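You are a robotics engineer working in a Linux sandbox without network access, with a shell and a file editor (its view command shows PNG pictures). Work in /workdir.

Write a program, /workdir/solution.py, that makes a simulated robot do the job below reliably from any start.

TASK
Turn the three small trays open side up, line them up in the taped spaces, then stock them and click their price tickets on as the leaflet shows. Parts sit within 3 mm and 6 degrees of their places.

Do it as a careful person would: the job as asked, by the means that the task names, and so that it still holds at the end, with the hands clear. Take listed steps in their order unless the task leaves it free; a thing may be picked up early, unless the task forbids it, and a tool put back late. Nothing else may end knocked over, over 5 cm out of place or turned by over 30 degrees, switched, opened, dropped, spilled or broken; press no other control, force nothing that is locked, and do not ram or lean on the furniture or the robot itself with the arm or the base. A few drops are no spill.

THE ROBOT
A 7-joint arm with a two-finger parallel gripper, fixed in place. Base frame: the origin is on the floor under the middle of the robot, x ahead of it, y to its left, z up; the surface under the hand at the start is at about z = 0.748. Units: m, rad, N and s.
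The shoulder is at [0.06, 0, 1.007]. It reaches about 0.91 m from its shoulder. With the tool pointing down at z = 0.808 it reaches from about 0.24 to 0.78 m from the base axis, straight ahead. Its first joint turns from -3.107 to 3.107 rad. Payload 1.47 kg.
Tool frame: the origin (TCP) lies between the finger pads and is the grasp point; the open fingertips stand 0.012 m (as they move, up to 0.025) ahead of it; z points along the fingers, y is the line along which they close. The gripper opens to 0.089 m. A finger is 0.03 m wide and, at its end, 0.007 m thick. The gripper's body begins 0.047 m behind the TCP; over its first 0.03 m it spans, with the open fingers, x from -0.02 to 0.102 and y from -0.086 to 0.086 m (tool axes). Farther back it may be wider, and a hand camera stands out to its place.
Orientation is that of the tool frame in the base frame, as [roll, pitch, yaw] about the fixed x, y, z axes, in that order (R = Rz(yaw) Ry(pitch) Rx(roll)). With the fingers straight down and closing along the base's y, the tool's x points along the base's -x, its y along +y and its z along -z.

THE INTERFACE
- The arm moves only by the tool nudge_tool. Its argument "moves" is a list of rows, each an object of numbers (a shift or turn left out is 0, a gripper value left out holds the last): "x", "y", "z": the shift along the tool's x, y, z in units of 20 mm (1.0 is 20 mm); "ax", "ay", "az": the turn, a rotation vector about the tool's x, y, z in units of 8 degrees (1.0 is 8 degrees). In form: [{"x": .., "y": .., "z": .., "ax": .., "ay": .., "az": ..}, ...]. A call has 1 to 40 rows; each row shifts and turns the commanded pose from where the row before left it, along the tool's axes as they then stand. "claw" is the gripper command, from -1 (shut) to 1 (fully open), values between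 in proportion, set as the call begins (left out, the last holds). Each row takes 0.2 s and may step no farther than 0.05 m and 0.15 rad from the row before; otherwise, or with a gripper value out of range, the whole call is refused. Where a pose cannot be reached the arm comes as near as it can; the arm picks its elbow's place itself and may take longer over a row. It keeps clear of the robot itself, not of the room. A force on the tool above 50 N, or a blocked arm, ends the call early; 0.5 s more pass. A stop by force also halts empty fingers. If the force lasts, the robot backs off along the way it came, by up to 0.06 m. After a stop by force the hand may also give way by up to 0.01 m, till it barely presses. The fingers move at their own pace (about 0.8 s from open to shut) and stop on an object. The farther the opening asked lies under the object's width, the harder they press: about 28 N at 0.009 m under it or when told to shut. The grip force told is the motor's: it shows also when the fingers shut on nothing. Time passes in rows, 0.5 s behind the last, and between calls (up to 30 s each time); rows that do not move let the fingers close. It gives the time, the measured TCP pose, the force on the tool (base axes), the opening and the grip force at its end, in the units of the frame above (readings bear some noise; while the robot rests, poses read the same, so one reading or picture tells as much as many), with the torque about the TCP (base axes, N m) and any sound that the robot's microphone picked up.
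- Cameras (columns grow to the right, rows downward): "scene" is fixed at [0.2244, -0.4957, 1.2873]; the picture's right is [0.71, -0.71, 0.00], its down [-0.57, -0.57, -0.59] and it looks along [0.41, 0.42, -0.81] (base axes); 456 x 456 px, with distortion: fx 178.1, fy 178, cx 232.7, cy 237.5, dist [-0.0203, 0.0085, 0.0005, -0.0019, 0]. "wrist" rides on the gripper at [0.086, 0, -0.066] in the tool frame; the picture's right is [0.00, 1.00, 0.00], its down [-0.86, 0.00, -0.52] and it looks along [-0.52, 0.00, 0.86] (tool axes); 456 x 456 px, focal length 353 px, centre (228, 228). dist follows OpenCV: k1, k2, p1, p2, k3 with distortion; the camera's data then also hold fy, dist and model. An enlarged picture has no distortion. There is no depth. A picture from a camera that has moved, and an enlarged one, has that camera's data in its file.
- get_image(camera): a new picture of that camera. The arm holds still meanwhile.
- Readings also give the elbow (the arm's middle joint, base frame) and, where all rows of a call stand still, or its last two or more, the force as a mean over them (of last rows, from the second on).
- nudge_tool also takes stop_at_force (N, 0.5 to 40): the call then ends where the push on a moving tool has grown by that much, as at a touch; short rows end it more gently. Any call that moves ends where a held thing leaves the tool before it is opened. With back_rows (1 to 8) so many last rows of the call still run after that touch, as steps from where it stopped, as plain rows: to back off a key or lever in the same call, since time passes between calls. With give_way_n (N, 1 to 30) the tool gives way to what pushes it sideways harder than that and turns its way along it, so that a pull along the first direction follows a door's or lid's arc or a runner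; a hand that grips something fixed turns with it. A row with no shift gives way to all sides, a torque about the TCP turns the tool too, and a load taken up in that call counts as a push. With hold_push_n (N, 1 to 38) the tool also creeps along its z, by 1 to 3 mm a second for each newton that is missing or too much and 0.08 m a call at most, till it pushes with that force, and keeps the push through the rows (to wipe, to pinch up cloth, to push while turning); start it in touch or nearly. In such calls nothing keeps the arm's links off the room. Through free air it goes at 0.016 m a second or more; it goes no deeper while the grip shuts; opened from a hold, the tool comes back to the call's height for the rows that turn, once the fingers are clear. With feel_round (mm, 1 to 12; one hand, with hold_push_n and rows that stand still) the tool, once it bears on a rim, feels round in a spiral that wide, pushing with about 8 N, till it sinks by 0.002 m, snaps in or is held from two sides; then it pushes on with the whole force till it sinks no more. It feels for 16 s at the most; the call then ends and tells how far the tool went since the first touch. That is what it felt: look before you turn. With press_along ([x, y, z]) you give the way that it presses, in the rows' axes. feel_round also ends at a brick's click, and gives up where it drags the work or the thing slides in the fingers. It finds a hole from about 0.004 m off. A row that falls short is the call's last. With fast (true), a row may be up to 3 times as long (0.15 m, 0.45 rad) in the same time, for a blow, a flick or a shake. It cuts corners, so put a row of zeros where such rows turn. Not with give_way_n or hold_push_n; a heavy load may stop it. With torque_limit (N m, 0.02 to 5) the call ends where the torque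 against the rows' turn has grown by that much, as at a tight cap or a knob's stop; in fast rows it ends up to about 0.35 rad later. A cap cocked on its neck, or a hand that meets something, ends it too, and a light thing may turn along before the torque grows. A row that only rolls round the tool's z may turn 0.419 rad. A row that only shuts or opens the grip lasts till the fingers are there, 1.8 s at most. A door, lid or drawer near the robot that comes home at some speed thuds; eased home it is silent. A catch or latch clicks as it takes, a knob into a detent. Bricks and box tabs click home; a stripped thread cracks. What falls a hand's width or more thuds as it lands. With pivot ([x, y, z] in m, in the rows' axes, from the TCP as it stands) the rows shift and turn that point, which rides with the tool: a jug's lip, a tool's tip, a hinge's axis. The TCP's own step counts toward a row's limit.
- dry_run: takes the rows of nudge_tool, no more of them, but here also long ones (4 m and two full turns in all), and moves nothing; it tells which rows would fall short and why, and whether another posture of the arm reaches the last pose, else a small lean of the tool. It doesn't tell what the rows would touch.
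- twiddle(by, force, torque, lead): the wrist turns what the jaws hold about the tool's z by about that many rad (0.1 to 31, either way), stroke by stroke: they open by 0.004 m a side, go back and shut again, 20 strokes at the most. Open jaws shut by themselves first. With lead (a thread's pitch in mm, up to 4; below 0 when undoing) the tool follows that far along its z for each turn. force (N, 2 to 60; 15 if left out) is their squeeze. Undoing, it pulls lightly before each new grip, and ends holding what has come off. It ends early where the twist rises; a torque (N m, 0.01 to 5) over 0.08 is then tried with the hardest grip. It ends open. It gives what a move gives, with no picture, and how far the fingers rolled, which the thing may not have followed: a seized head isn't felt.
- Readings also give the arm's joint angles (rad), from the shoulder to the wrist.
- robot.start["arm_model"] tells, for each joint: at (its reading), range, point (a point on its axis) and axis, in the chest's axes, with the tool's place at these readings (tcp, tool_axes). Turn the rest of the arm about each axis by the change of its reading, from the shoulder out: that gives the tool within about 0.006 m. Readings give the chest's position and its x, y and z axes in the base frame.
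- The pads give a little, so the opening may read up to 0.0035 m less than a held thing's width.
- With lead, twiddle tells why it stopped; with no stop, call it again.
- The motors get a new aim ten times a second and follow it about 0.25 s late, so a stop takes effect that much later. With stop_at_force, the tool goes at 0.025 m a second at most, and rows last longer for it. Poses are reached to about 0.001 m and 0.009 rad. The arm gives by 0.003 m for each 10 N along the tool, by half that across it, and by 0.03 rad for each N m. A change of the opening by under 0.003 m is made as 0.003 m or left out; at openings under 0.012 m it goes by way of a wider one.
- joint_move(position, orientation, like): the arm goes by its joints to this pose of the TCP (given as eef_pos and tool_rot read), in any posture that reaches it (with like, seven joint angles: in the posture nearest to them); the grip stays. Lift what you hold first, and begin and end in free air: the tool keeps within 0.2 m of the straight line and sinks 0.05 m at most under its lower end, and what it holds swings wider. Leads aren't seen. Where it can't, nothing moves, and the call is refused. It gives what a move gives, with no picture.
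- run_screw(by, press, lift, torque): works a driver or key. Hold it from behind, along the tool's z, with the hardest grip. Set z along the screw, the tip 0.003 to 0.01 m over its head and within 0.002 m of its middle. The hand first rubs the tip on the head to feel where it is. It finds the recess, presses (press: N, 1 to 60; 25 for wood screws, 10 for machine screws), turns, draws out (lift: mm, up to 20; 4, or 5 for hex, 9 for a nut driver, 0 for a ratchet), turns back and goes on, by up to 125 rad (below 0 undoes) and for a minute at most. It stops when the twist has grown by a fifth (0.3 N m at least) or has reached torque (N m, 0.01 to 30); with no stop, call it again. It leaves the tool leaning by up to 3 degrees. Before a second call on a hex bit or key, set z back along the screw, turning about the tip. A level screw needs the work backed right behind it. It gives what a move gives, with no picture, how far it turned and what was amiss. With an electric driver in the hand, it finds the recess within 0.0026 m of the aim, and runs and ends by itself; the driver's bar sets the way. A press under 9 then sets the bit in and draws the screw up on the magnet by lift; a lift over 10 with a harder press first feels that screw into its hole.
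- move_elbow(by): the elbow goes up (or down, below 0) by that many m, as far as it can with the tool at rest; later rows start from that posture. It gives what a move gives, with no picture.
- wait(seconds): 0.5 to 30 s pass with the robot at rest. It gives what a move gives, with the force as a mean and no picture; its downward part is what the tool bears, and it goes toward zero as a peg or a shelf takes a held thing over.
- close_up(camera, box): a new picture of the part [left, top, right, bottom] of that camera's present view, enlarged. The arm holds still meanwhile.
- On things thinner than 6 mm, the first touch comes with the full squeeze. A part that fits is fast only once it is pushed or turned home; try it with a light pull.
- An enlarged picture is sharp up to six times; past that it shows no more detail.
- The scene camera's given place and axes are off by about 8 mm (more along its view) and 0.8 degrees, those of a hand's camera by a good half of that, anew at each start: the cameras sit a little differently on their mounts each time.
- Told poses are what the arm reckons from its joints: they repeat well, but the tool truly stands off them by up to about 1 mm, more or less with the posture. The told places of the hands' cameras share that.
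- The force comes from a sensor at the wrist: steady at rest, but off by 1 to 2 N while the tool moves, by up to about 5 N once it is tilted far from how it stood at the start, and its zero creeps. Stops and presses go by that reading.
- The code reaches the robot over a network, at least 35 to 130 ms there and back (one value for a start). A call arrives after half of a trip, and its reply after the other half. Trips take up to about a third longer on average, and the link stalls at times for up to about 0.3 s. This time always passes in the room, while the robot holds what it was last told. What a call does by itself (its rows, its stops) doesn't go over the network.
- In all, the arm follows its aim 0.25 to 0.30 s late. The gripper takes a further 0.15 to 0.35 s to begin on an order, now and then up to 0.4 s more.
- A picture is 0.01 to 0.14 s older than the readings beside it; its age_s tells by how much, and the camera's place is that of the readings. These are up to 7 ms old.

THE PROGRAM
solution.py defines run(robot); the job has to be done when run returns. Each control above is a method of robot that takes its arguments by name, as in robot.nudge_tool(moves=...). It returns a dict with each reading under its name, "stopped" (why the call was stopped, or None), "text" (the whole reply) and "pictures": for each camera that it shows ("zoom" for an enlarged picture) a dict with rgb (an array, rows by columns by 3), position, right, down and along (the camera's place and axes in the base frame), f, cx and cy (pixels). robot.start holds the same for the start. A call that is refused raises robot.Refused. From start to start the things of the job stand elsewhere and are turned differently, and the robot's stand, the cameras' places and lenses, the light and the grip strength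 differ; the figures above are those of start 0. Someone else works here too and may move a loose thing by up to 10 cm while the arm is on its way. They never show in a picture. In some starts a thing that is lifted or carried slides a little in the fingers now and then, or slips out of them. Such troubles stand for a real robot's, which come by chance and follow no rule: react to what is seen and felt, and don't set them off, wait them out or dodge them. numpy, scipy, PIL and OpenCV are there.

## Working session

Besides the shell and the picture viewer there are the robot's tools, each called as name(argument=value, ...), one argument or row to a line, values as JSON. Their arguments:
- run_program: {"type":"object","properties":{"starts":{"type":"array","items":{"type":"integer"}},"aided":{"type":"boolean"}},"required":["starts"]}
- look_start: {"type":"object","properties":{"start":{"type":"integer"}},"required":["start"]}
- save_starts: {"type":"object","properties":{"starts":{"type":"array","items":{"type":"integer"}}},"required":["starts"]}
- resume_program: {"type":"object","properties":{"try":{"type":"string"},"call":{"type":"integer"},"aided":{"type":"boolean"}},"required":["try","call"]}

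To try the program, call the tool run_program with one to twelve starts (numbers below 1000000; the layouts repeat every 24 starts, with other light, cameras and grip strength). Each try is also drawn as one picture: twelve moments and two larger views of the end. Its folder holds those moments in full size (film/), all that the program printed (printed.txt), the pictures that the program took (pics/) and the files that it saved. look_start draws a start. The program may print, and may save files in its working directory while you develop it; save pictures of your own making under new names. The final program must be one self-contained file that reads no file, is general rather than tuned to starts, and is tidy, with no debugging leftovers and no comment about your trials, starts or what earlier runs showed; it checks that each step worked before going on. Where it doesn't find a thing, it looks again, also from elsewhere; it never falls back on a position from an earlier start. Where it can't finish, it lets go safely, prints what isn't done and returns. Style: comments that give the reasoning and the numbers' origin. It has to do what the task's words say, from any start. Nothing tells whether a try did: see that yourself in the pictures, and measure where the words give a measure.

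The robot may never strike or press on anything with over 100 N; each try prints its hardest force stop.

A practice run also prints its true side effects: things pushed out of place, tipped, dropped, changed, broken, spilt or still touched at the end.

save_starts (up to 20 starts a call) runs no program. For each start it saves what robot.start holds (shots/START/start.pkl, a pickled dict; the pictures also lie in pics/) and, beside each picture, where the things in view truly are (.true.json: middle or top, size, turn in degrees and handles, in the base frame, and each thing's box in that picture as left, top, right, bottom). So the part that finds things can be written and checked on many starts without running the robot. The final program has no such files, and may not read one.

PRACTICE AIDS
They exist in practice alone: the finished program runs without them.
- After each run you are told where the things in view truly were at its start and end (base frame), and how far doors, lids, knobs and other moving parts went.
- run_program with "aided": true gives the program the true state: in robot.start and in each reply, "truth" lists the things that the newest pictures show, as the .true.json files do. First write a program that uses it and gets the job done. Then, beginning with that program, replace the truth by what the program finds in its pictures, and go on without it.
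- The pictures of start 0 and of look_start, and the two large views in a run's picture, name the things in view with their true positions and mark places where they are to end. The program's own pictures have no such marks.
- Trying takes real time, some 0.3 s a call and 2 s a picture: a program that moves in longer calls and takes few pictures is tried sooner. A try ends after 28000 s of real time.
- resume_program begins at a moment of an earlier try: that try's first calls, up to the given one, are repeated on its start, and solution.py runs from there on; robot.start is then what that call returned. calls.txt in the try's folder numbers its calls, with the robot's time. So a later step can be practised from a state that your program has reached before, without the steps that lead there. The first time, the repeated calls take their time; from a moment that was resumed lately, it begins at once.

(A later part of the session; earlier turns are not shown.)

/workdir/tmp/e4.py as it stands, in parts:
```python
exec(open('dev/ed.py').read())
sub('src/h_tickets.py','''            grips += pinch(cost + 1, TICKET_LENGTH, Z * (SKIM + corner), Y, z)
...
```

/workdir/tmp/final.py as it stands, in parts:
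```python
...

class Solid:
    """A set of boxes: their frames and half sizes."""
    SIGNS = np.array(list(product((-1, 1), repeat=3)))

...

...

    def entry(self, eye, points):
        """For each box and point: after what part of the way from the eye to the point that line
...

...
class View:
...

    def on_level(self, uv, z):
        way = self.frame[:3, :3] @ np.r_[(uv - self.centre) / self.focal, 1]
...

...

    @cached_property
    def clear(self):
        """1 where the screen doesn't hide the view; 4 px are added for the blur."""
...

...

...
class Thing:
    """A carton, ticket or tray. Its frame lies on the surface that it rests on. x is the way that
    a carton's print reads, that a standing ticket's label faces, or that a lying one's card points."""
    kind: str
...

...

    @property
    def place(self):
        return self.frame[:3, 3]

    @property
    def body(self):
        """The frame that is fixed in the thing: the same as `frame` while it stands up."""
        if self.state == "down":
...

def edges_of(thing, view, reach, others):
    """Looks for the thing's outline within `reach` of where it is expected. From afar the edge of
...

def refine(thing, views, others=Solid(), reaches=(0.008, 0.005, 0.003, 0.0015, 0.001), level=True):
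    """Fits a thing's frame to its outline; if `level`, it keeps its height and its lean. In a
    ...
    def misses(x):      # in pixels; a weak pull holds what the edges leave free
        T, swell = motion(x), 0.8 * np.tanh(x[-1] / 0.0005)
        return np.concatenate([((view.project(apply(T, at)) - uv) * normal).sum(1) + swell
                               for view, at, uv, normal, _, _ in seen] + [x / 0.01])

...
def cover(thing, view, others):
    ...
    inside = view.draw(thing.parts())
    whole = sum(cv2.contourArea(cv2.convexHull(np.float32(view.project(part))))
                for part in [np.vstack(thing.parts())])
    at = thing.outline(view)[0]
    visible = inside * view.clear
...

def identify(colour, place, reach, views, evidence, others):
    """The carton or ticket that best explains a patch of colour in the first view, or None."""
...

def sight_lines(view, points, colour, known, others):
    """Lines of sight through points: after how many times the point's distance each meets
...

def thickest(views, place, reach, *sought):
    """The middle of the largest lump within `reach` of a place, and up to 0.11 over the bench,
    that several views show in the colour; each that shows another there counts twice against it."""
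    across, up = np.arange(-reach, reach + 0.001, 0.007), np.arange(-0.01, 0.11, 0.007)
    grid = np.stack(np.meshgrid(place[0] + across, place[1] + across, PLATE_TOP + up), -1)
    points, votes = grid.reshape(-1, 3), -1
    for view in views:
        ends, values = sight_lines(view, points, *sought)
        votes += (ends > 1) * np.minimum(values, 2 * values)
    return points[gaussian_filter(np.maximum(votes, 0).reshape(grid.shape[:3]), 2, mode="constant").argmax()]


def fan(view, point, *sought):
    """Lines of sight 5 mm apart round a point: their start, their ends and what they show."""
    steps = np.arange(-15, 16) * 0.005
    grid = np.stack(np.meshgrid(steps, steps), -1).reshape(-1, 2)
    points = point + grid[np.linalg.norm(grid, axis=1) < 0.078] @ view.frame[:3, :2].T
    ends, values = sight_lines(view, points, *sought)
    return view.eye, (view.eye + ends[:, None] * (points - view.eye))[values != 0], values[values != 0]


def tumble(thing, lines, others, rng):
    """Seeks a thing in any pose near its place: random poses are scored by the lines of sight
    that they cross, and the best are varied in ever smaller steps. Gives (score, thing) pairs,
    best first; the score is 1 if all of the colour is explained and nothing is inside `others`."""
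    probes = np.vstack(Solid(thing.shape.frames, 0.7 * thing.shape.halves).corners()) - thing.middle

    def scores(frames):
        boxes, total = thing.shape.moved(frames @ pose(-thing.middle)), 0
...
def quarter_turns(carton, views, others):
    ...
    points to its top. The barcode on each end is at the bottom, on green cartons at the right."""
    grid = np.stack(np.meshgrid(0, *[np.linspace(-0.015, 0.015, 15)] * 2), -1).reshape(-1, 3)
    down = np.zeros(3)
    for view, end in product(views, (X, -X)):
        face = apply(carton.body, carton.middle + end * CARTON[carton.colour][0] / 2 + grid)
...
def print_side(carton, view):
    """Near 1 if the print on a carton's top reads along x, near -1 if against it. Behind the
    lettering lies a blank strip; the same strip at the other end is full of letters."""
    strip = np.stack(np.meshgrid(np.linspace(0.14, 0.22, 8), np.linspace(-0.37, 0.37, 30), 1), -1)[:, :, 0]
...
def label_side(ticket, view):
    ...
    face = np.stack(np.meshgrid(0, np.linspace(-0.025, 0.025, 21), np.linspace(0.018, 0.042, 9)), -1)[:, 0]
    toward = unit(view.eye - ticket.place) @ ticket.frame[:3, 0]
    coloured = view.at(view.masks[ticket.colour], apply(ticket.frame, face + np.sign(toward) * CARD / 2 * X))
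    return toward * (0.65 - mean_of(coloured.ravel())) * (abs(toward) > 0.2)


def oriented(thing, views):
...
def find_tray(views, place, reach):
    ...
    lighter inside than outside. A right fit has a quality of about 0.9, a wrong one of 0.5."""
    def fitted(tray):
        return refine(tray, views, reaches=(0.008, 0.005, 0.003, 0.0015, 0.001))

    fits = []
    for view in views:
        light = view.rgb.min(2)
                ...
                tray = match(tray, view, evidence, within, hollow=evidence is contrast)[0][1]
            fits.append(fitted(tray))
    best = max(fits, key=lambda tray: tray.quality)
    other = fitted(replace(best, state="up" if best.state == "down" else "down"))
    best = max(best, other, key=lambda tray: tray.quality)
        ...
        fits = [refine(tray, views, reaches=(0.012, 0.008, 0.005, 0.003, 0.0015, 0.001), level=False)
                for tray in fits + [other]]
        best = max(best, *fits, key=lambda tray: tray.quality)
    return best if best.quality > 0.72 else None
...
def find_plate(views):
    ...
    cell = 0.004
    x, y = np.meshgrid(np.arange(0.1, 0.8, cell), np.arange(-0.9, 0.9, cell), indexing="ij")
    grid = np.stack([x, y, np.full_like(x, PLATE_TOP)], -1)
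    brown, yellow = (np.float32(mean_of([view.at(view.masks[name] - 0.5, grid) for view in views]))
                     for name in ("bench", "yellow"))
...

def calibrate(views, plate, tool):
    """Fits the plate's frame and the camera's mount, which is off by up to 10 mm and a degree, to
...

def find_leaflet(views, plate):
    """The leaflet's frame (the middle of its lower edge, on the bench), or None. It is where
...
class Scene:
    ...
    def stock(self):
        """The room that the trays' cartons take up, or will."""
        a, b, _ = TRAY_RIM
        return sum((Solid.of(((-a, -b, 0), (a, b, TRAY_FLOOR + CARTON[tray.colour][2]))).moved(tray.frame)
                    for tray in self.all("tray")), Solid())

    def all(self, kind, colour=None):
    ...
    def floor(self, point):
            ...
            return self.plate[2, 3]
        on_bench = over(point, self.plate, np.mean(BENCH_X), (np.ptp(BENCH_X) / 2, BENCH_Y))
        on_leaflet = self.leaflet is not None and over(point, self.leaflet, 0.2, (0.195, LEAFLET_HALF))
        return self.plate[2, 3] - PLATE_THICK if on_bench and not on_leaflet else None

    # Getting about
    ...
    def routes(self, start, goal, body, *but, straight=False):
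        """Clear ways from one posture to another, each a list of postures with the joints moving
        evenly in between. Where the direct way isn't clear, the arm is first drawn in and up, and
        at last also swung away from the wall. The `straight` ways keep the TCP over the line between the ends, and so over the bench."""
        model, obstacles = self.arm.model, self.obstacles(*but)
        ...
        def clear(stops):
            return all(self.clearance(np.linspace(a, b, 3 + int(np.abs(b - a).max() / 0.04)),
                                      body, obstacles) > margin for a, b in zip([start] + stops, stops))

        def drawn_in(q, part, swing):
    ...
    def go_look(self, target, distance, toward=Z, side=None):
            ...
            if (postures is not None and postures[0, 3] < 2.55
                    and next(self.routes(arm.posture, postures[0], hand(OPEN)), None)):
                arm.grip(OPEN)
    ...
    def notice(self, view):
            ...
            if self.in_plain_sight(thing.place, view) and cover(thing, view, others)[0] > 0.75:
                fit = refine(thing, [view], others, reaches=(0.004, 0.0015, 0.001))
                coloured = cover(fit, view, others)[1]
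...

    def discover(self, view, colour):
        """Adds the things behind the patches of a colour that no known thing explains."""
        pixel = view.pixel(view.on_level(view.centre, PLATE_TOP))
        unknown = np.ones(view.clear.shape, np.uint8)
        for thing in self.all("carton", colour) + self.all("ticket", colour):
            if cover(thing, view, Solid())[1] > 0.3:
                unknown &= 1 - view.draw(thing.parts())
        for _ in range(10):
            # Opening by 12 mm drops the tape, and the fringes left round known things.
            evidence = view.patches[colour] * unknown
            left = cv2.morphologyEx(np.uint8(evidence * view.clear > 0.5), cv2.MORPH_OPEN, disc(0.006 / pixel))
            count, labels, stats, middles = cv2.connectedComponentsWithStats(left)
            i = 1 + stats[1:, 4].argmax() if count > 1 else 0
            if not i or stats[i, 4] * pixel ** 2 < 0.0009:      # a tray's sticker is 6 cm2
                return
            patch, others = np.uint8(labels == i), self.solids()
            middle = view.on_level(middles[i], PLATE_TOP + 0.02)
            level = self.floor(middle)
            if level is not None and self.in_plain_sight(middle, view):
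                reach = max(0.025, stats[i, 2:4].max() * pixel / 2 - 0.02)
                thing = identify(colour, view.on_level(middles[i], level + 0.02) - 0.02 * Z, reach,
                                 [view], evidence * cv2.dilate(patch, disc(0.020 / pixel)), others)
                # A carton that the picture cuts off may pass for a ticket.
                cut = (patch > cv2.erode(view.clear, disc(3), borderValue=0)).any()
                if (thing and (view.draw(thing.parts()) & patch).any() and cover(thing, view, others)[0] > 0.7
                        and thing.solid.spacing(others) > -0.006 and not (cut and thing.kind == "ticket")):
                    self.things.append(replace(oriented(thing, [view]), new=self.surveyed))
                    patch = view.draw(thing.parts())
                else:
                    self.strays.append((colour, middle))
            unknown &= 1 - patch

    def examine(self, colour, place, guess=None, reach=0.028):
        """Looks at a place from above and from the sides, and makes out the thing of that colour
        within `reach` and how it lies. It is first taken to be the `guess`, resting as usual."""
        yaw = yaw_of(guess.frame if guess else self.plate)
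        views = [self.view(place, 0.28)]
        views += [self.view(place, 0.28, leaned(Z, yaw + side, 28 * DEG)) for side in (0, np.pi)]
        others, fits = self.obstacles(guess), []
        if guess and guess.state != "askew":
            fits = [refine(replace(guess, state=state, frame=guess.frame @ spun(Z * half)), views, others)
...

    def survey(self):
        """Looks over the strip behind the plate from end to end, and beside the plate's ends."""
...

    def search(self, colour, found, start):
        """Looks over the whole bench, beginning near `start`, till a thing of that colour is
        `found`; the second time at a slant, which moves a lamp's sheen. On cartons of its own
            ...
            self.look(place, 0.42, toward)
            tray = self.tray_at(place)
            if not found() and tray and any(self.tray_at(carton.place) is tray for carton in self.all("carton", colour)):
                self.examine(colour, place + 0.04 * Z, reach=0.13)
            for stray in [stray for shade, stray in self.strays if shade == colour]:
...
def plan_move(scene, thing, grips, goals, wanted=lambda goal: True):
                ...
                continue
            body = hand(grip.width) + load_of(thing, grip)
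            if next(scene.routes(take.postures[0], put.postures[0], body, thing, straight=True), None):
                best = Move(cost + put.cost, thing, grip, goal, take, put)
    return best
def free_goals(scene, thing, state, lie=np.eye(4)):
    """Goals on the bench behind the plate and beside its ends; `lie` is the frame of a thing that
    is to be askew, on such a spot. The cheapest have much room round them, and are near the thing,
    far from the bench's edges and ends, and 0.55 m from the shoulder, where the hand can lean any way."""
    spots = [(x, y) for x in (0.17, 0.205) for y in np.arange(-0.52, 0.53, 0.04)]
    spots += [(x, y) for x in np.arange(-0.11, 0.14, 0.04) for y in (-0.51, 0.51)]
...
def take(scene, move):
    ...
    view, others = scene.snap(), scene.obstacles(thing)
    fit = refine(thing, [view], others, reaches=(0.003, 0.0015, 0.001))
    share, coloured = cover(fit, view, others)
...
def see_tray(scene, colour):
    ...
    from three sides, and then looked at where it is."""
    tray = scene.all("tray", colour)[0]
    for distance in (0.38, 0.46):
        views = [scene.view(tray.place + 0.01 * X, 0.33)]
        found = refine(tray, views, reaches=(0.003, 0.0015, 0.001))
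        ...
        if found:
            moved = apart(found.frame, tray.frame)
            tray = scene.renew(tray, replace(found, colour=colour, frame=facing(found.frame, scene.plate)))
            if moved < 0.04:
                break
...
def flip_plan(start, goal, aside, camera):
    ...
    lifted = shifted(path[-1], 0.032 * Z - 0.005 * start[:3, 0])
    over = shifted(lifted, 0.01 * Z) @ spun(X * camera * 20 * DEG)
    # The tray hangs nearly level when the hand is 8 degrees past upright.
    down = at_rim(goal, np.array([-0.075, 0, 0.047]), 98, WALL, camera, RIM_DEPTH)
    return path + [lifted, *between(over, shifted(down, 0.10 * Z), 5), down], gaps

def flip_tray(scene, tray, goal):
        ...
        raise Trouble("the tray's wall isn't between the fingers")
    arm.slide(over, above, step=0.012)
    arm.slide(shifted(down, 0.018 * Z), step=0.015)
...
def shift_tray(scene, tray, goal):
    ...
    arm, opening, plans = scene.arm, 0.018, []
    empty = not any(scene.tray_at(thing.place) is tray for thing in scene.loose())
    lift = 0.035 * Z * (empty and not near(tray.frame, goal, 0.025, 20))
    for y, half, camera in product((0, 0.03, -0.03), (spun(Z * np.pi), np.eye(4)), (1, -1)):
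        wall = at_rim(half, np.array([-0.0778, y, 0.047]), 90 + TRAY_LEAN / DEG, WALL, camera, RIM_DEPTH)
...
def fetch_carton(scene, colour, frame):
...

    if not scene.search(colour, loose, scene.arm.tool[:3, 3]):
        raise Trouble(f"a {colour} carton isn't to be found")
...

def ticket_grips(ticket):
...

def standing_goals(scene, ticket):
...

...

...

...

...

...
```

```bash
cd /workdir && grep -nE '^.{101,}' src/*.py | grep -vE ':\s*(LOG|DBG|SHOW|KEEP)\(' | sed 's#src/##'
```

```text
a_head.py:135:    """The distance on the level and the angle between two frames; a half turn makes no difference."""
b_vision.py:159:    a carton's print reads, that a standing ticket's label faces, or that a lying one's card points."""
b_vision.py:331:              for trial in match(Thing(kind, colour, state, pose(place)), views[0], evidence, reach)]
b_vision.py:360:    return points[gaussian_filter(np.maximum(votes, 0).reshape(grid.shape[:3]), 2, mode="constant").argmax()]
b_vision.py:369:    return view.eye, (view.eye + ends[:, None] * (points - view.eye))[values != 0], values[values != 0]
b_vision.py:381:            total += (boxes.entry(eye, ends) < 1).reshape(len(frames), -1, len(ends)).any(1) @ values
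b_vision.py:383:        inside = (np.abs(others.local(points.reshape(-1, 3))) < others.halves[:, None] - 0.002).all(2).any(0)
b_vision.py:427:    strip = np.stack(np.meshgrid(np.linspace(0.14, 0.22, 8), np.linspace(-0.37, 0.37, 30), 1), -1)[:, :, 0]
b_vision.py:428:    behind, ahead = (np.abs(np.diff(view.at(view.rgb[..., 0], apply(carton.frame, points)), axis=0)).mean()
b_vision.py:436:    face = np.stack(np.meshgrid(0, np.linspace(-0.025, 0.025, 21), np.linspace(0.018, 0.042, 9)), -1)[:, 0]
b_vision.py:438:    coloured = view.at(view.masks[ticket.colour], apply(ticket.frame, face + np.sign(toward) * CARD / 2 * X))
b_vision.py:470:        fits = [refine(tray, views, reaches=(0.012, 0.008, 0.005, 0.003, 0.0015, 0.001), level=False)
b_vision.py:538:        normal *= np.sign((views[0].project(at[0] + 1e-3 * tool[:3, :3] @ (outward * np.array(side))) - uv[0]) @ normal)
b_vision.py:573:            way = view.project(apply(plate, points + 1e-3 * along)) - view.project(apply(plate, points))
b_vision.py:584:            tape = [((view.project(apply(plate, at)) - uv) * normal).sum(1) for view, at, uv, normal in seen]
b_vision.py:603:    for steps, counts in (((0.008, 0.010, 3 * DEG), (14, 22, 5)), ((0.002, 0.002, DEG), (4, 10, 3))):
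c_arm.py:13:        self.low[4], self.high[4] = -2.0, 2.0       # to and from a flipped wrist the hand swings wide
c_arm.py:46:            arrived = (np.linalg.norm(miss, axis=1) < 3e-4) & (np.abs(tool - poses).max((1, 2)) < 0.01)
c_arm.py:50:            step = (J @ np.linalg.solve(J.swapaxes(1, 2) @ J + 3e-4 * np.eye(6), miss[..., None]))[..., 0]
c_arm.py:90:        forearm = points[:, 3] + np.linspace(0, 0.85, 5)[:, None, None] * (points[:, 5] - points[:, 3])
c_arm.py:108:        self.tool = pose(reply["eef_pos"], Rotation.from_euler("xyz", reply["tool_rot"]).as_matrix())
c_arm.py:145:        if stopped or apart(self.tool, stops[-1]) > (0.004 if self.short else np.inf if pressing else 0.008):
c_arm.py:153:            stopped = self.call(self.robot.joint_move, position=T[:3, 3].tolist(), like=posture.tolist(),
c_arm.py:154:                                orientation=Rotation.from_matrix(T[:3, :3]).as_euler("xyz").tolist())
d_scene.py:40:        self.column = Solid.of(((-0.07, -0.07, -0.4), (0.07, 0.07, 0.07))).moved(pose(arm.model.shoulder))
d_scene.py:53:        return sum((Solid.of(((-a, -b, 0), (a, b, TRAY_FLOOR + CARTON[tray.colour][2]))).moved(tray.frame)
d_scene.py:80:        return next((tray for tray in self.all("tray") if over(point, tray.frame, 0, TRAY_RIM[:2])), None)
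d_scene.py:89:        on_leaflet = self.leaflet is not None and over(point, self.leaflet, 0.2, (0.195, LEAFLET_HALF))
d_scene.py:107:        at last also swung away from the wall. The `straight` ways keep the TCP over the line between the ends, and so over the bench."""
d_scene.py:113:                                      body, obstacles) > margin for a, b in zip([start] + stops, stops))
d_scene.py:125:        for swing, (first, last) in product((0, 0.7), sorted(product((0, 0.12, 0.3, 0.6, 1), repeat=2), key=sum)):
d_scene.py:126:            stops = [drawn_in(q, part, swing) for q, part in ((start, first), (goal, last)) if part] + [goal]
d_scene.py:143:            postures += list(np.linspace(a, b, 2 + int(max(np.abs(b - a).max() / 1.2, length / 0.06)))[1:])
d_scene.py:196:        sides = np.arange(10, 360, 40) * DEG if side is None else side + np.array([0, 20, -20]) * DEG
d_scene.py:259:            left = cv2.morphologyEx(np.uint8(evidence * view.clear > 0.5), cv2.MORPH_OPEN, disc(0.006 / pixel))
d_scene.py:273:                if (thing and (view.draw(thing.parts()) & patch).any() and cover(thing, view, others)[0] > 0.7
d_scene.py:274:                        and thing.solid.spacing(others) > -0.006 and not (cut and thing.kind == "ticket")):
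d_scene.py:289:            fits = [refine(replace(guess, state=state, frame=guess.frame @ spun(Z * half)), views, others)
d_scene.py:296:            views += [self.view(place, 0.28, leaned(Z, yaw + side * np.pi / 2, 28 * DEG)) for side in (1, -1)]
d_scene.py:300:            best = max(fits, key=lambda fit: fit.quality - 0.1 * (fit.state == "askew"), default=None)
d_scene.py:307:                views += [self.view(apply(best.body, best.middle), 0.28, unit(Z + 0.6 * end * best.body[:3, 0]))
d_scene.py:312:                best = refine(replace(best, state="askew", frame=rolled), views, others, level=False)
d_scene.py:331:                 tumble(Thing(kind, colour, "askew", pose(middle), among=known), lines, others, self.rng)[:5]]
d_scene.py:343:            if frame[2, 2] > np.cos(10 * DEG) and level is not None and abs(frame[2, 3] - level) < 0.006:
d_scene.py:344:                fit = refine(replace(thing, state=state, frame=flat(*frame[:2, 3], level, yaw_of(frame))), views, others)
d_scene.py:360:        places = [apply(self.plate, (x, k * SPACE_PITCH, 0)) for x in (0, 0.19, 0.36) for k in range(-2, 3)]
d_scene.py:368:            if not found() and tray and any(self.tray_at(carton.place) is tray for carton in self.all("carton", colour)):
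d_scene.py:385:            return [View(picture, fingers(OPEN).moved(tool), self.gain, self.mount) for picture, tool in shots]
e_plan.py:48:    return [Grip(cost, width, tool_pose(tip - z * fingertip(width), side * y, z)) for side in (1, -1)]
e_plan.py:90:    return replace(reach, postures=postures, cost=reach.cost + scene.arm.model.strain(postures[-1], near))
e_plan.py:135:            if next(scene.routes(take.postures[0], put.postures[0], body, thing, straight=True), None):
e_plan.py:143:    far from the bench's edges and ends, and 0.55 m from the shoulder, where the hand can lean any way."""
e_plan.py:146:    others, patch = scene.walls + scene.solids(thing), Solid.of(((-0.04, -0.04, 0), (0.04, 0.04, 0.05)))
e_plan.py:178:    if share > 0.3 and (fit.quality < 0.45 or coloured < 0.25 or not near(fit.frame, thing.frame, 0.004, 5)):
e_plan.py:232:        arm.slide(shifted(start, 0.002 * Z), shifted(end, 0.002 * Z), shifted(end, 0.0005 * Z), step=0.002)
e_plan.py:240:            arm.slide(shifted(arm.tool, Z * max(0.005, move.put.path[0][2, 3] - arm.tool[2, 3])), step=0.01)
f_trays.py:28:            views += [scene.view(tray.place, distance, leaned(Z, side * DEG, 15 * DEG)) for side in (90, 200, 340)]
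f_trays.py:32:            tray = scene.renew(tray, replace(found, colour=colour, frame=facing(found.frame, scene.plate)))
f_trays.py:147:    """Where the rim's middle is too far off, it is taken nearer by, but still opposite the studs."""
f_trays.py:151:    _, hook, under, *lever, half_shut, shut, lifted, over, _, _, _, above, down = approach(scene, plans, tray)
f_trays.py:186:        wall = at_rim(half, np.array([-0.0778, y, 0.047]), 90 + TRAY_LEAN / DEG, WALL, camera, RIM_DEPTH)
f_trays.py:188:        plans.append(([start @ pose(-0.07 * Z), start, shifted(start, lift), shifted(end, lift), end,
g_cartons.py:14:        depth = 0.020 if deep else 0.008 * -z[2] - 0.007 * abs(z[0]) - 0.0015     # the rib stays out
g_cartons.py:25:    return between(facing(tray.frame, space), space, 3)[1] @ pose((0, number * CARTON_PITCH, TRAY_FLOOR))
g_cartons.py:55:        return move.cost + 10 * (scene.tray_at(move.goal.thing.place) is None) if move else 100 + scene.whim()
g_cartons.py:93:            advance(scene, carton, move_toward(scene, carton, frame if fussy else facing(frame, carton.frame)))
h_tickets.py:37:                grips += pinch(cost + 1 + 100 * higher, TICKET_LENGTH, Z * (SKIM + corner + higher), Y, z)
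h_tickets.py:40:                    grips += pinch(cost + 50 * abs(y) + 100 * higher, CARD, tip, X, turn(X * tilt) @ -Z)
h_tickets.py:45:            grips += pinch(cost + 100 * shift, TICKET_LENGTH, apply(inverse(LAID), tip), Y, z @ LAID[:3, :3])
h_tickets.py:48:            grips += pinch(cost + 1000 * over + 50 * abs(y), FOOT_HEIGHT, tip, Z, turn(Z * tilt) @ X)
h_tickets.py:77:    scene.things = [thing for thing in scene.things if thing not in scene.all("ticket", colour)] + [ticket]
h_tickets.py:84:    can_press, can_raise = (can_take(scene, grips, ticket) for grips in (pressing_grips(), raising_grips()))
h_tickets.py:86:        move = plan_move(scene, ticket, ticket_grips(ticket), free_goals(scene, ticket, "up"), can_press)
h_tickets.py:89:                or plan_move(scene, ticket, ticket_grips(ticket), free_goals(scene, ticket, "lying"), can_raise))
h_tickets.py:163:        move = ticket.state == "up" and plan_move(scene, ticket, pressing_grips(), [Goal(0, seated, seat)])
i_mishaps.py:34:                  for goal in free_goals(scene, thing, "askew", shifted(thing.body, over * Z - middle))]
i_mishaps.py:45:            move = set_aside(scene, thing, lambda goal: goal.thing.solid.spacing(solid, 1) > farther)
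i_mishaps.py:84:        spots = [(x, y, CARTON[thing.colour][2]) for x in (0, 0.03, -0.03) for y in (0, 0.010, -0.010)]
i_mishaps.py:86:        spots = [(-CARD / 2, y, z) for y in (0, 0.02, -0.02) for z in (0.028, 0.040)] * (thing.state == "lying")
i_mishaps.py:92:        level = all(scene.floor(point + way) == scene.floor(thing.place) for point in np.vstack(thing.parts()))
i_mishaps.py:97:                cost = lean / 60 + 15 * np.hypot(*spot[:2]) + abs(across) + 60 * across * spot[1] - gain
i_mishaps.py:101:        lower = np.cross(heading(outward + np.pi / 2), z) * FINGER_HALF * (lean > 0)    # their lower edge
i_mishaps.py:104:        path = [shifted(start, 0.07 * Z), start, shifted(start, way / 2), end, shifted(end, 0.07 * Z)]
i_mishaps.py:133:        ends = [pose(Z * CARTON[thing.colour][0] / 2, turn(Y * side * np.pi / 2)) @ pose(-thing.middle)
i_mishaps.py:145:        scene.search(lost.colour, lambda: lost.kind not in scene.missing(lost.colour), scene.arm.tool[:3, 3])
z_run.py:11:            ("slide the tray for the {} cartons to where it is turned", stage_tray, ("green", "blue", "yellow")),
```

```bash
cd /workdir && rm -rf src_v6 && cp -r src src_v6 && python - <<'E'
exec(open('dev/ed.py').read())
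sub('a_head.py','''    """The distance on the level and the angle between two frames; a half turn makes no difference."""''',
'''    """The level distance and the angle between two frames; a half turn makes no difference."""''',
'''class Solid:
''','''def lattice(x, y, z):
    """Points at all combinations of the coordinates, with one array axis for each that varies."""
    return np.stack(np.meshgrid(x, y, z, indexing="ij"), -1).squeeze()


class Solid:
''','''    def entry(self, eye, points):''','''    def holds(self, points, depth):
        """Which of the points lie so deep in one of the boxes."""
        return (np.abs(self.local(points)) < self.halves[:, None] - depth).all(2).any(0)

    def entry(self, eye, points):'''.replace('holds','encloses'))
sub('b_vision.py','''    """A carton, ticket or tray. Its frame lies on the surface that it rests on. x is the way that
    a carton's print reads, that a standing ticket's label faces, or that a lying one's card points."""''',
'''    """A carton, ticket or tray. Its frame lies on the surface that it rests on. Along x a carton's
    print reads, a standing ticket's label faces, and a lying ticket's card points."""''')
cut('b_vision.py','def identify(','def sight_lines(','''def identify(colour, place, reach, view, evidence, others):
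    """The carton or ticket that best explains a patch of colour, or None."""
    trials = [trial for kind, state in (("carton", "up"), ("ticket", "lying"), ("ticket", "up"))
              for trial in match(Thing(kind, colour, state, pose(place)), view, evidence, reach)]
    top = max(score for score, _ in trials)
    if top < 0.4:
        return None
    fits = [(score, refine(thing, [view], others)) for score, thing in trials
            if score > top - 0.2 or thing.kind == "carton"]
    thing = max(fits, key=lambda fit: fit[0] + 2 * fit[1].quality)[1]
    return thing if thing.quality > 0.55 else None


''')
cut('b_vision.py','def thickest(','def tumble(','''def thickest(views, place, reach, *sought):
    """The middle of the largest lump within `reach` of a place, and up to 0.11 over the bench,
    that several views show in the colour. Each view that shows another there counts twice."""
    across, up = np.arange(-reach, reach + 0.001, 0.007), np.arange(-0.01, 0.11, 0.007)
    grid = lattice(place[0] + across, place[1] + across, PLATE_TOP + up)
    points, votes = grid.reshape(-1, 3), -1
    for view in views:
        ends, values = sight_lines(view, points, *sought)
        votes += (ends > 1) * np.minimum(values, 2 * values)
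    lumps = gaussian_filter(np.maximum(votes, 0).reshape(grid.shape[:3]), 2, mode="constant")
    return points[lumps.argmax()]


def fan(view, point, *sought):
    """Lines of sight 5 mm apart round a point: their start, their ends and what they show."""
    steps = np.arange(-15, 16) * 0.005
    grid = lattice(steps, steps, 0).reshape(-1, 3)
    points = point + grid[np.linalg.norm(grid, axis=1) < 0.078] @ view.frame[:3, :3].T
    lengths, values = sight_lines(view, points, *sought)
    ends = view.eye + lengths[:, None] * (points - view.eye)
    return view.eye, ends[values != 0], values[values != 0]


''')
sub('b_vision.py','''            total += (boxes.entry(eye, ends) < 1).reshape(len(frames), -1, len(ends)).any(1) @ values
''','''            crossed = (boxes.entry(eye, ends) < 1).reshape(len(frames), -1, len(ends)).any(1)
            total += crossed @ values
''','''        inside = (np.abs(others.local(points.reshape(-1, 3))) < others.halves[:, None] - 0.002).all(2).any(0)
        return (total / max(sum(values[values > 0].sum() for _, _, values in lines), 1)
                - inside.reshape(len(frames), -1).mean(1))
''','''        inside = others.encloses(points.reshape(-1, 3), 0.002).reshape(len(frames), -1)
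        return total / coloured - inside.mean(1)
''','''    probes = np.vstack(Solid(thing.shape.frames, 0.7 * thing.shape.halves).corners()) - thing.middle
''','''    probes = np.vstack(Solid(thing.shape.frames, 0.7 * thing.shape.halves).corners()) - thing.middle
    coloured = max(sum(values[values > 0].sum() for _, _, values in lines), 1)
''',
'''    grid = np.stack(np.meshgrid(0, *[np.linspace(-0.015, 0.015, 15)] * 2), -1).reshape(-1, 3)
    down = np.zeros(3)
''','''    steps = np.linspace(-0.015, 0.015, 15)
    grid, down = lattice(0, steps, steps).reshape(-1, 3), np.zeros(3)
''',
'''    strip = np.stack(np.meshgrid(np.linspace(0.14, 0.22, 8), np.linspace(-0.37, 0.37, 30), 1), -1)[:, :, 0]
    behind, ahead = (np.abs(np.diff(view.at(view.rgb[..., 0], apply(carton.frame, points)), axis=0)).mean()
                     for points in strip * CARTON[carton.colour] * [[[(-1, 1, 1)]], [[(1, 1, 1)]]])
    return np.nan_to_num((behind - ahead) / (behind + ahead + 1))
''','''    def busy(end):      # the strip's place is given in parts of the carton's size
        strip = lattice(end * np.linspace(0.14, 0.22, 8), np.linspace(-0.37, 0.37, 30), 1)
        red = view.at(view.rgb[..., 0], apply(carton.frame, strip * CARTON[carton.colour]))
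        return np.abs(np.diff(red)).mean()

    behind, ahead = busy(-1), busy(1)
    return np.nan_to_num((behind - ahead) / (behind + ahead + 1))
''',
'''Behind the
    lettering lies a blank strip; the same strip at the other end is full of letters."""''','''Where the
    lettering ends lies a blank strip; the same strip at the other end is full of letters."""''',
'''    face = np.stack(np.meshgrid(0, np.linspace(-0.025, 0.025, 21), np.linspace(0.018, 0.042, 9)), -1)[:, 0]
    toward = unit(view.eye - ticket.place) @ ticket.frame[:3, 0]
    coloured = view.at(view.masks[ticket.colour], apply(ticket.frame, face + np.sign(toward) * CARD / 2 * X))
''','''    toward = unit(view.eye - ticket.place) @ ticket.frame[:3, 0]
    face = lattice(np.sign(toward) * CARD / 2, np.linspace(-0.025, 0.025, 21),
                   np.linspace(0.018, 0.042, 9))
    coloured = view.at(view.masks[ticket.colour], apply(ticket.frame, face))
''',
'''        fits = [refine(tray, views, reaches=(0.012, 0.008, 0.005, 0.003, 0.0015, 0.001), level=False)
                for tray in fits + [other]]
''','''        fits = [refine(tray, views, reaches=(0.012, *ROUGH), level=False) for tray in fits + [other]]
'''.replace("for tray in fits + [other]]","\n                for tray in fits + [other]]").replace("False) \n","False)\n"),
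'''    def fitted(tray):
        return refine(tray, views, reaches=(0.008, 0.005, 0.003, 0.0015, 0.001))

    fits = []
''','''    fits = []
''','fits.append(fitted(tray))','fits.append(refine(tray, views))',
'''other = fitted(replace(best, state="up" if best.state == "down" else "down"))''','''other = refine(replace(best, state="up" if best.state == "down" else "down"), views)''',
'''def refine(thing, views, others=Solid(), reaches=(0.008, 0.005, 0.003, 0.0015, 0.001), level=True):''','''def refine(thing, views, others=Solid(), reaches=ROUGH, level=True):''',
'''def edges_of(''','''# How far from its expected place an outline is sought, round by round.
ROUGH, FINE = (0.008, 0.005, 0.003, 0.0015, 0.001), (0.003, 0.0015, 0.001)


def edges_of(''',
'''    whole = sum(cv2.contourArea(cv2.convexHull(np.float32(view.project(part))))
                for part in [np.vstack(thing.parts())])
''','''    whole = cv2.contourArea(cv2.convexHull(np.float32(view.project(np.vstack(thing.parts())))))
''',
'''        normal *= np.sign((views[0].project(at[0] + 1e-3 * tool[:3, :3] @ (outward * np.array(side))) - uv[0]) @ normal)
''','''        outside = views[0].project(apply(tool, (start + 1e-3 * outward) * side))
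        normal *= np.sign((outside - uv[0]) @ normal)
''',
'''    for steps, counts in (((0.008, 0.010, 3 * DEG), (14, 22, 5)), ((0.002, 0.002, DEG), (4, 10, 3))):
''','''    coarse, fine = ((0.008, 0.010, 3 * DEG), (14, 22, 5)), ((0.002, 0.002, DEG), (4, 10, 3))
    for steps, counts in (coarse, fine):
''',
'''    x, y = np.meshgrid(np.arange(0.1, 0.8, cell), np.arange(-0.9, 0.9, cell), indexing="ij")
    grid = np.stack([x, y, np.full_like(x, PLATE_TOP)], -1)
''','''    grid = lattice(np.arange(0.1, 0.8, cell), np.arange(-0.9, 0.9, cell), PLATE_TOP)
''')
cut('b_vision.py','def calibrate(','def find_leaflet(','''def tape_lines(view, plate, reach):
    """Looks for the tape within `reach` of where it is expected. Gives the points found (in the
    plate's frame), their pixel places and the lines' normals in the picture."""
    points, along, double = tape_points()
    steps = np.arange(-reach - 0.010, reach + 0.010, 0.00025)
    uv = view.project(apply(plate, points[:, None] + steps[:, None] * np.cross(along, Z)[:, None]))
    profile = sample(view.rgb[..., :2].min(2) - view.rgb[..., 2], uv)
    # A line shows as a rise in yellow 2.5 mm (10 steps) before its middle and a fall as far behind.
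    change = gaussian_filter1d(np.nan_to_num(profile), 3, axis=1, order=1)
    flanks = np.array([np.roll(change, 10, 1), -np.roll(change, -10, 1)])
    flanks = np.vstack([np.where(double[:, None], np.roll(flanks, k, 2), flanks)
                        for k in (-20, 20)])[..., 40:-40]
    best, rows = flanks.sum(0).argmax(1), np.arange(len(points))
    good = (np.isfinite(profile).all(1) & (flanks[:, rows, best].min(0) > 1.2)
            & (best > 0) & (best < flanks.shape[2] - 1))
    way = view.project(apply(plate, points + 1e-3 * along)) - view.project(apply(plate, points))
    return points[good], uv[rows, best + 40][good], (unit(way)[:, ::-1] * (1, -1))[good]


def calibrate(views, plate, tool):
    """Fits the plate's frame and the camera's mount, which is off by up to 10 mm and a degree, to
    the tape as seen from all sides and, once that is close, to the fingertips as well (`tool` is
    the first view's). Gives both and the median miss in pixels."""
    def placed(x):
        for view in views:
            view.remount(x[:6])
        return flat(*x[6:])

    def misses(x):      # the mount is held lightly to its told accuracy
        plate = placed(x)
        on_tape = [view.off_line(apply(plate, at), *line) for view, at, *line in tape]
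        on_tips = [] if rough else views[0].off_line(*tips)
        return np.concatenate([*on_tape, on_tips, x[:3] / 0.013, x[3:6] / 0.03])

    x = np.r_[np.zeros(6), plate[:3, 3], yaw_of(plate)]
    for reach in (0.015, 0.008, 0.004, 0.003, 0.003):
        plate, rough = placed(x), reach > 0.005
        tape = [(view, *tape_lines(view, plate, reach)) for view in views]
        count = sum(len(at) for _, at, _, _ in tape)
        if count < 150:
            return plate, x[:6], np.inf
        if not rough:       # thirty points against thousands: they count twenty times
            tips = [np.tile(column, (20, 1)) for column in finger_edges(views, tool)]
        fit = least_squares(misses, x, loss="soft_l1" if rough else "cauchy",
                            f_scale=1.0 if rough else 0.4, x_scale=0.01)
        x = fit.x
    return placed(x), x[:6], np.median(np.abs(fit.fun[:count]))


''')
sub('b_vision.py','''    def on_level(self, uv, z):''','''    def off_line(self, points, uv, normals):
        """By how many pixels the points miss the lines through `uv`."""
        return ((self.project(points) - uv) * normals).sum(1)

    def on_level(self, uv, z):''',
'''        return np.concatenate([((view.project(apply(T, at)) - uv) * normal).sum(1) + swell
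''','''        return np.concatenate([view.off_line(apply(T, at), uv, normal) + swell
''')
sub('c_arm.py','''        self.low[4], self.high[4] = -2.0, 2.0       # to and from a flipped wrist the hand swings wide
''','''        self.low[4], self.high[4] = -2.0, 2.0       # a wrist that flips swings the hand wide
''','''            arrived = (np.linalg.norm(miss, axis=1) < 3e-4) & (np.abs(tool - poses).max((1, 2)) < 0.01)
''','''            arrived = np.linalg.norm(miss, axis=1) < 3e-4
            arrived &= np.abs(tool - poses).max((1, 2)) < 0.01      # a half turn has no spin either
''','''            step = (J @ np.linalg.solve(J.swapaxes(1, 2) @ J + 3e-4 * np.eye(6), miss[..., None]))[..., 0]
''','''            damped = J.swapaxes(1, 2) @ J + 3e-4 * np.eye(6)
            step = (J @ np.linalg.solve(damped, miss[..., None]))[..., 0]
''','''        forearm = points[:, 3] + np.linspace(0, 0.85, 5)[:, None, None] * (points[:, 5] - points[:, 3])
''','''        forearm = np.linspace(points[:, 3], 0.15 * points[:, 3] + 0.85 * points[:, 5], 5)
''','''        self.tool = pose(reply["eef_pos"], Rotation.from_euler("xyz", reply["tool_rot"]).as_matrix())
''','''        axes = Rotation.from_euler("xyz", reply["tool_rot"]).as_matrix()
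        self.tool = pose(reply["eef_pos"], axes)
''','''        if stopped or apart(self.tool, stops[-1]) > (0.004 if self.short else np.inf if pressing else 0.008):
''','''        allowed = 0.004 if self.short else np.inf if pressing else 0.008
        if stopped or apart(self.tool, stops[-1]) > allowed:
''','''        try:
            stopped = self.call(self.robot.joint_move, position=T[:3, 3].tolist(), like=posture.tolist(),
                                orientation=Rotation.from_matrix(T[:3, :3]).as_euler("xyz").tolist())
''','''        angles = Rotation.from_matrix(T[:3, :3]).as_euler("xyz")
        try:
            stopped = self.call(self.robot.joint_move, position=T[:3, 3].tolist(),
                                orientation=angles.tolist(), like=posture.tolist())
''')
E
cat > /tmp/ed2.py <<'E'
exec(open('dev/ed.py').read())
sub('d_scene.py','''        self.column = Solid.of(((-0.07, -0.07, -0.4), (0.07, 0.07, 0.07))).moved(pose(arm.model.shoulder))
''','''        shoulder = arm.model.shoulder
        self.column = Solid.of((shoulder - (0.07, 0.07, 0.4), shoulder + 0.07))
''','''        a, b, _ = TRAY_RIM
        return sum((Solid.of(((-a, -b, 0), (a, b, TRAY_FLOOR + CARTON[tray.colour][2]))).moved(tray.frame)
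                    for tray in self.all("tray")), Solid())
''','''        (a, b, _), solid = TRAY_RIM, Solid()
        for tray in self.all("tray"):
            top = TRAY_FLOOR + CARTON[tray.colour][2]
            solid += Solid.of(((-a, -b, 0), (a, b, top))).moved(tray.frame)
        return solid
''','''        return next((tray for tray in self.all("tray") if over(point, tray.frame, 0, TRAY_RIM[:2])), None)
''','''        return next((tray for tray in self.all("tray")
                     if over(point, tray.frame, 0, TRAY_RIM[:2])), None)

    def inside(self, tray):
        return [thing for thing in self.loose() if tray and self.tray_at(thing.place) is tray]
''','''        on_bench = over(point, self.plate, np.mean(BENCH_X), (np.ptp(BENCH_X) / 2, BENCH_Y))
        on_leaflet = self.leaflet is not None and over(point, self.leaflet, 0.2, (0.195, LEAFLET_HALF))
        return self.plate[2, 3] - PLATE_THICK if on_bench and not on_leaflet else None
''','''        if self.leaflet is not None and over(point, self.leaflet, 0.2, (0.195, LEAFLET_HALF)):
            return None
        on_bench = over(point, self.plate, np.mean(BENCH_X), (np.ptp(BENCH_X) / 2, BENCH_Y))
        return self.plate[2, 3] - PLATE_THICK if on_bench else None
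''','''Where the direct way isn't clear, the arm is first drawn in and up, and
        at last also swung away from the wall. The `straight` ways keep the TCP over the line between the ends, and so over the bench."""''',
'''The `straight` ways keep the TCP over the line between the ends, and so
        over the bench. Where the direct way isn't clear, the arm is first drawn in and up, and at
        last also swung away from the wall."""''',
'''            return all(self.clearance(np.linspace(a, b, 3 + int(np.abs(b - a).max() / 0.04)),
                                      body, obstacles) > margin for a, b in zip([start] + stops, stops))
''','''            legs = (np.linspace(a, b, 3 + int(np.abs(b - a).max() / 0.04))
                    for a, b in zip([start] + stops, stops))
            return all(self.clearance(leg, body, obstacles) > margin for leg in legs)
''','''        for swing, (first, last) in product((0, 0.7), sorted(product((0, 0.12, 0.3, 0.6, 1), repeat=2), key=sum)):
            stops = [drawn_in(q, part, swing) for q, part in ((start, first), (goal, last)) if part] + [goal]
            if clear(stops):
                yield stops
''','''        detours = sorted(product((0, 0.12, 0.3, 0.6, 1), repeat=2), key=sum)
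        for swing, parts in product((0, 0.7), detours):
            stops = [drawn_in(q, part, swing) for q, part in zip((start, goal), parts) if part]
            if clear([*stops, goal]):
                yield [*stops, goal]
''','''            postures += list(np.linspace(a, b, 2 + int(max(np.abs(b - a).max() / 1.2, length / 0.06)))[1:])
''','''            count = 1 + int(max(np.abs(b - a).max() / 1.2, length / 0.06))
            postures += list(np.linspace(a, b, count + 1)[1:])
''','''        sides = np.arange(10, 360, 40) * DEG if side is None else side + np.array([0, 20, -20]) * DEG
        present = np.arctan2(arm.tool[1, 0], arm.tool[0, 0])
        trials = []
''','''        sides = np.radians(range(10, 360, 40)) if side is None else side + np.radians([0, 20, -20])
        present, trials = yaw_of(arm.tool), []
''')
cut('d_scene.py','    def discover(','    def survey(','''    def discover(self, view, colour):
        """Adds the things behind the patches of a colour that no known thing explains."""
        pixel = view.pixel(view.on_level(view.centre, PLATE_TOP))
        unknown = np.ones(view.clear.shape, np.uint8)
        for thing in self.all("carton", colour) + self.all("ticket", colour):
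            if cover(thing, view, Solid())[1] > 0.3:
                unknown &= 1 - view.draw(thing.parts())
        for _ in range(10):
            # Opening by 12 mm drops the tape, and the fringes left round known things.
            evidence = view.patches[colour] * unknown
            left = np.uint8(evidence * view.clear > 0.5)
            left = cv2.morphologyEx(left, cv2.MORPH_OPEN, disc(0.006 / pixel))
            count, labels, stats, middles = cv2.connectedComponentsWithStats(left)
            i = 1 + stats[1:, 4].argmax() if count > 1 else 0
            if not i or stats[i, 4] * pixel ** 2 < 0.0009:      # a tray's sticker is 6 cm2
                return
            patch, others = np.uint8(labels == i), self.solids()
            middle = view.on_level(middles[i], PLATE_TOP + 0.02)
            level = self.floor(middle)
            if level is not None and self.in_plain_sight(middle, view):
                place = view.on_level(middles[i], level + 0.02) - 0.02 * Z
                reach = max(0.025, stats[i, 2:4].max() * pixel / 2 - 0.02)
                evidence *= cv2.dilate(patch, disc(0.020 / pixel))
                thing = identify(colour, place, reach, view, evidence, others)
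                if thing and explains(thing, patch, view, others):
                    self.things.append(replace(oriented(thing, [view]), new=self.surveyed))
                    patch = view.draw(thing.parts())
                else:
                    self.strays.append((colour, middle))
            unknown &= 1 - patch

    def examine(self, colour, place, guess=None, reach=0.028):
        """Looks at a place from above and from the sides, and makes out the thing of that colour
        within `reach` and how it lies. It is first taken to be the `guess`, resting as usual."""
        def from_sides(*degrees):
            return [self.view(place, 0.28, leaned(Z, yaw + side * DEG, 28 * DEG))
                    for side in degrees]

        yaw = yaw_of(guess.frame if guess else self.plate)
        views = [self.view(place, 0.28), *from_sides(0, 180)]
        others, fits = self.obstacles(guess), []
        if guess and guess.state != "askew":
            fits = [refine(replace(guess, state=state, frame=guess.frame @ spun(Z * half)),
                           views, others) for state, half in RESTS[guess.kind]]
        elif guess:
            fits = [refine(guess, views, others, level=False)]
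        best = max(fits, key=lambda fit: fit.quality, default=None)
        LOG('examine', colour, guess and guess.kind, [round(f.quality, 2) for f in fits], apply(inverse(self.plate), place) * 1e3)
        if not best or best.quality < 0.85:
            views += from_sides(90, -90)
            self.renew(guess, None)
            fits = [refine(fit, views, others, level=fit.state != "askew") for fit in fits]
            fits += self.tumbled(colour, place, reach, views)
            # A free pose fits anything a little better than a resting one does.
            best = max(fits, key=lambda fit: fit.quality - 0.1 * (fit.state == "askew"),
                       default=None)
        self.renew(guess, None)
        KEEP(self, views, colour, place, guess)
        if not best or best.quality < 0.6:
            return None
        if best.kind == "carton":
            if best.state == "askew":       # its ends tell which side is its top
                views += [self.view(best.centre, 0.28, unit(Z + 0.6 * end * best.body[:3, 0]))
                          for end in (1, -1)]
            quarters = quarter_turns(best, views, others)
            if quarters:
                rolled = best.body @ about(best.middle, X * quarters * np.pi / 2)
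                best = replace(best, state="askew", frame=rolled)
                best = refine(best, views, others, level=False)
        best = oriented(self.at_rest(best, views, others), views)
        LOG('examined', str(best), best.state, best.quality, apply(inverse(self.plate), best.place) * 1e3, 'z', best.body[:3, 2], 'x', best.body[:3, 0])
        SHOW(self, views, [best], 'exam')
        return self.renew(None, replace(best, new=False))

    def make_sure(self, things):
        """Examines those that one picture from above doesn't settle."""
        for thing in things:
            if thing.new or thing.quality < 0.8:
                self.examine(thing.colour, thing.place, thing)

    def tumbled(self, colour, place, reach, views):
        """Fits, in any pose, of the things of that colour that aren't known to be elsewhere."""
        known = sum((thing.solid for thing in self.loose() if thing.colour == colour), Solid())
        others, found = self.obstacles(), []
        middle = thickest(views, place, reach, colour, known, others)
        lines = [fan(view, middle, colour, known, others) for view in views]
        for kind in self.missing(colour) or NUMBER:
            thing = Thing(kind, colour, "askew", pose(middle), among=known)
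            found += tumble(thing, lines, others, self.rng)[:5]
        enough = max(0.4, max(score for score, _ in found) - 0.1)
        fits = [refine(thing, views, others, level=False)
                for score, thing in found if score > enough]
        LOG('tumbled', [(t.kind[0], round(float(s), 2)) for s, t in found], [round(f.quality, 2) for f in fits])
        return [fit for fit in fits if fit.solid.spacing(others) > -0.008]

    def at_rest(self, thing, views, others):
        """A thing that was fitted as askew, in its usual state if it is in one."""
        for state, half in RESTS[thing.kind] if thing.state == "askew" else ():
            frame = thing.body @ spun(Z * half) @ inverse(LAID if state == "lying" else np.eye(4))
            (x, y, z), level = frame[:3, 3], self.floor(frame[:3, 3])
            if frame[2, 2] > np.cos(10 * DEG) and level is not None and abs(z - level) < 0.006:
                resting = replace(thing, state=state, frame=flat(x, y, level, yaw_of(frame)))
                fit = refine(resting, views, others)
                if fit.quality > thing.quality - 0.12:
                    return fit
        return thing

''')
sub('b_vision.py','''def sight_lines(''','''def explains(thing, patch, view, others):
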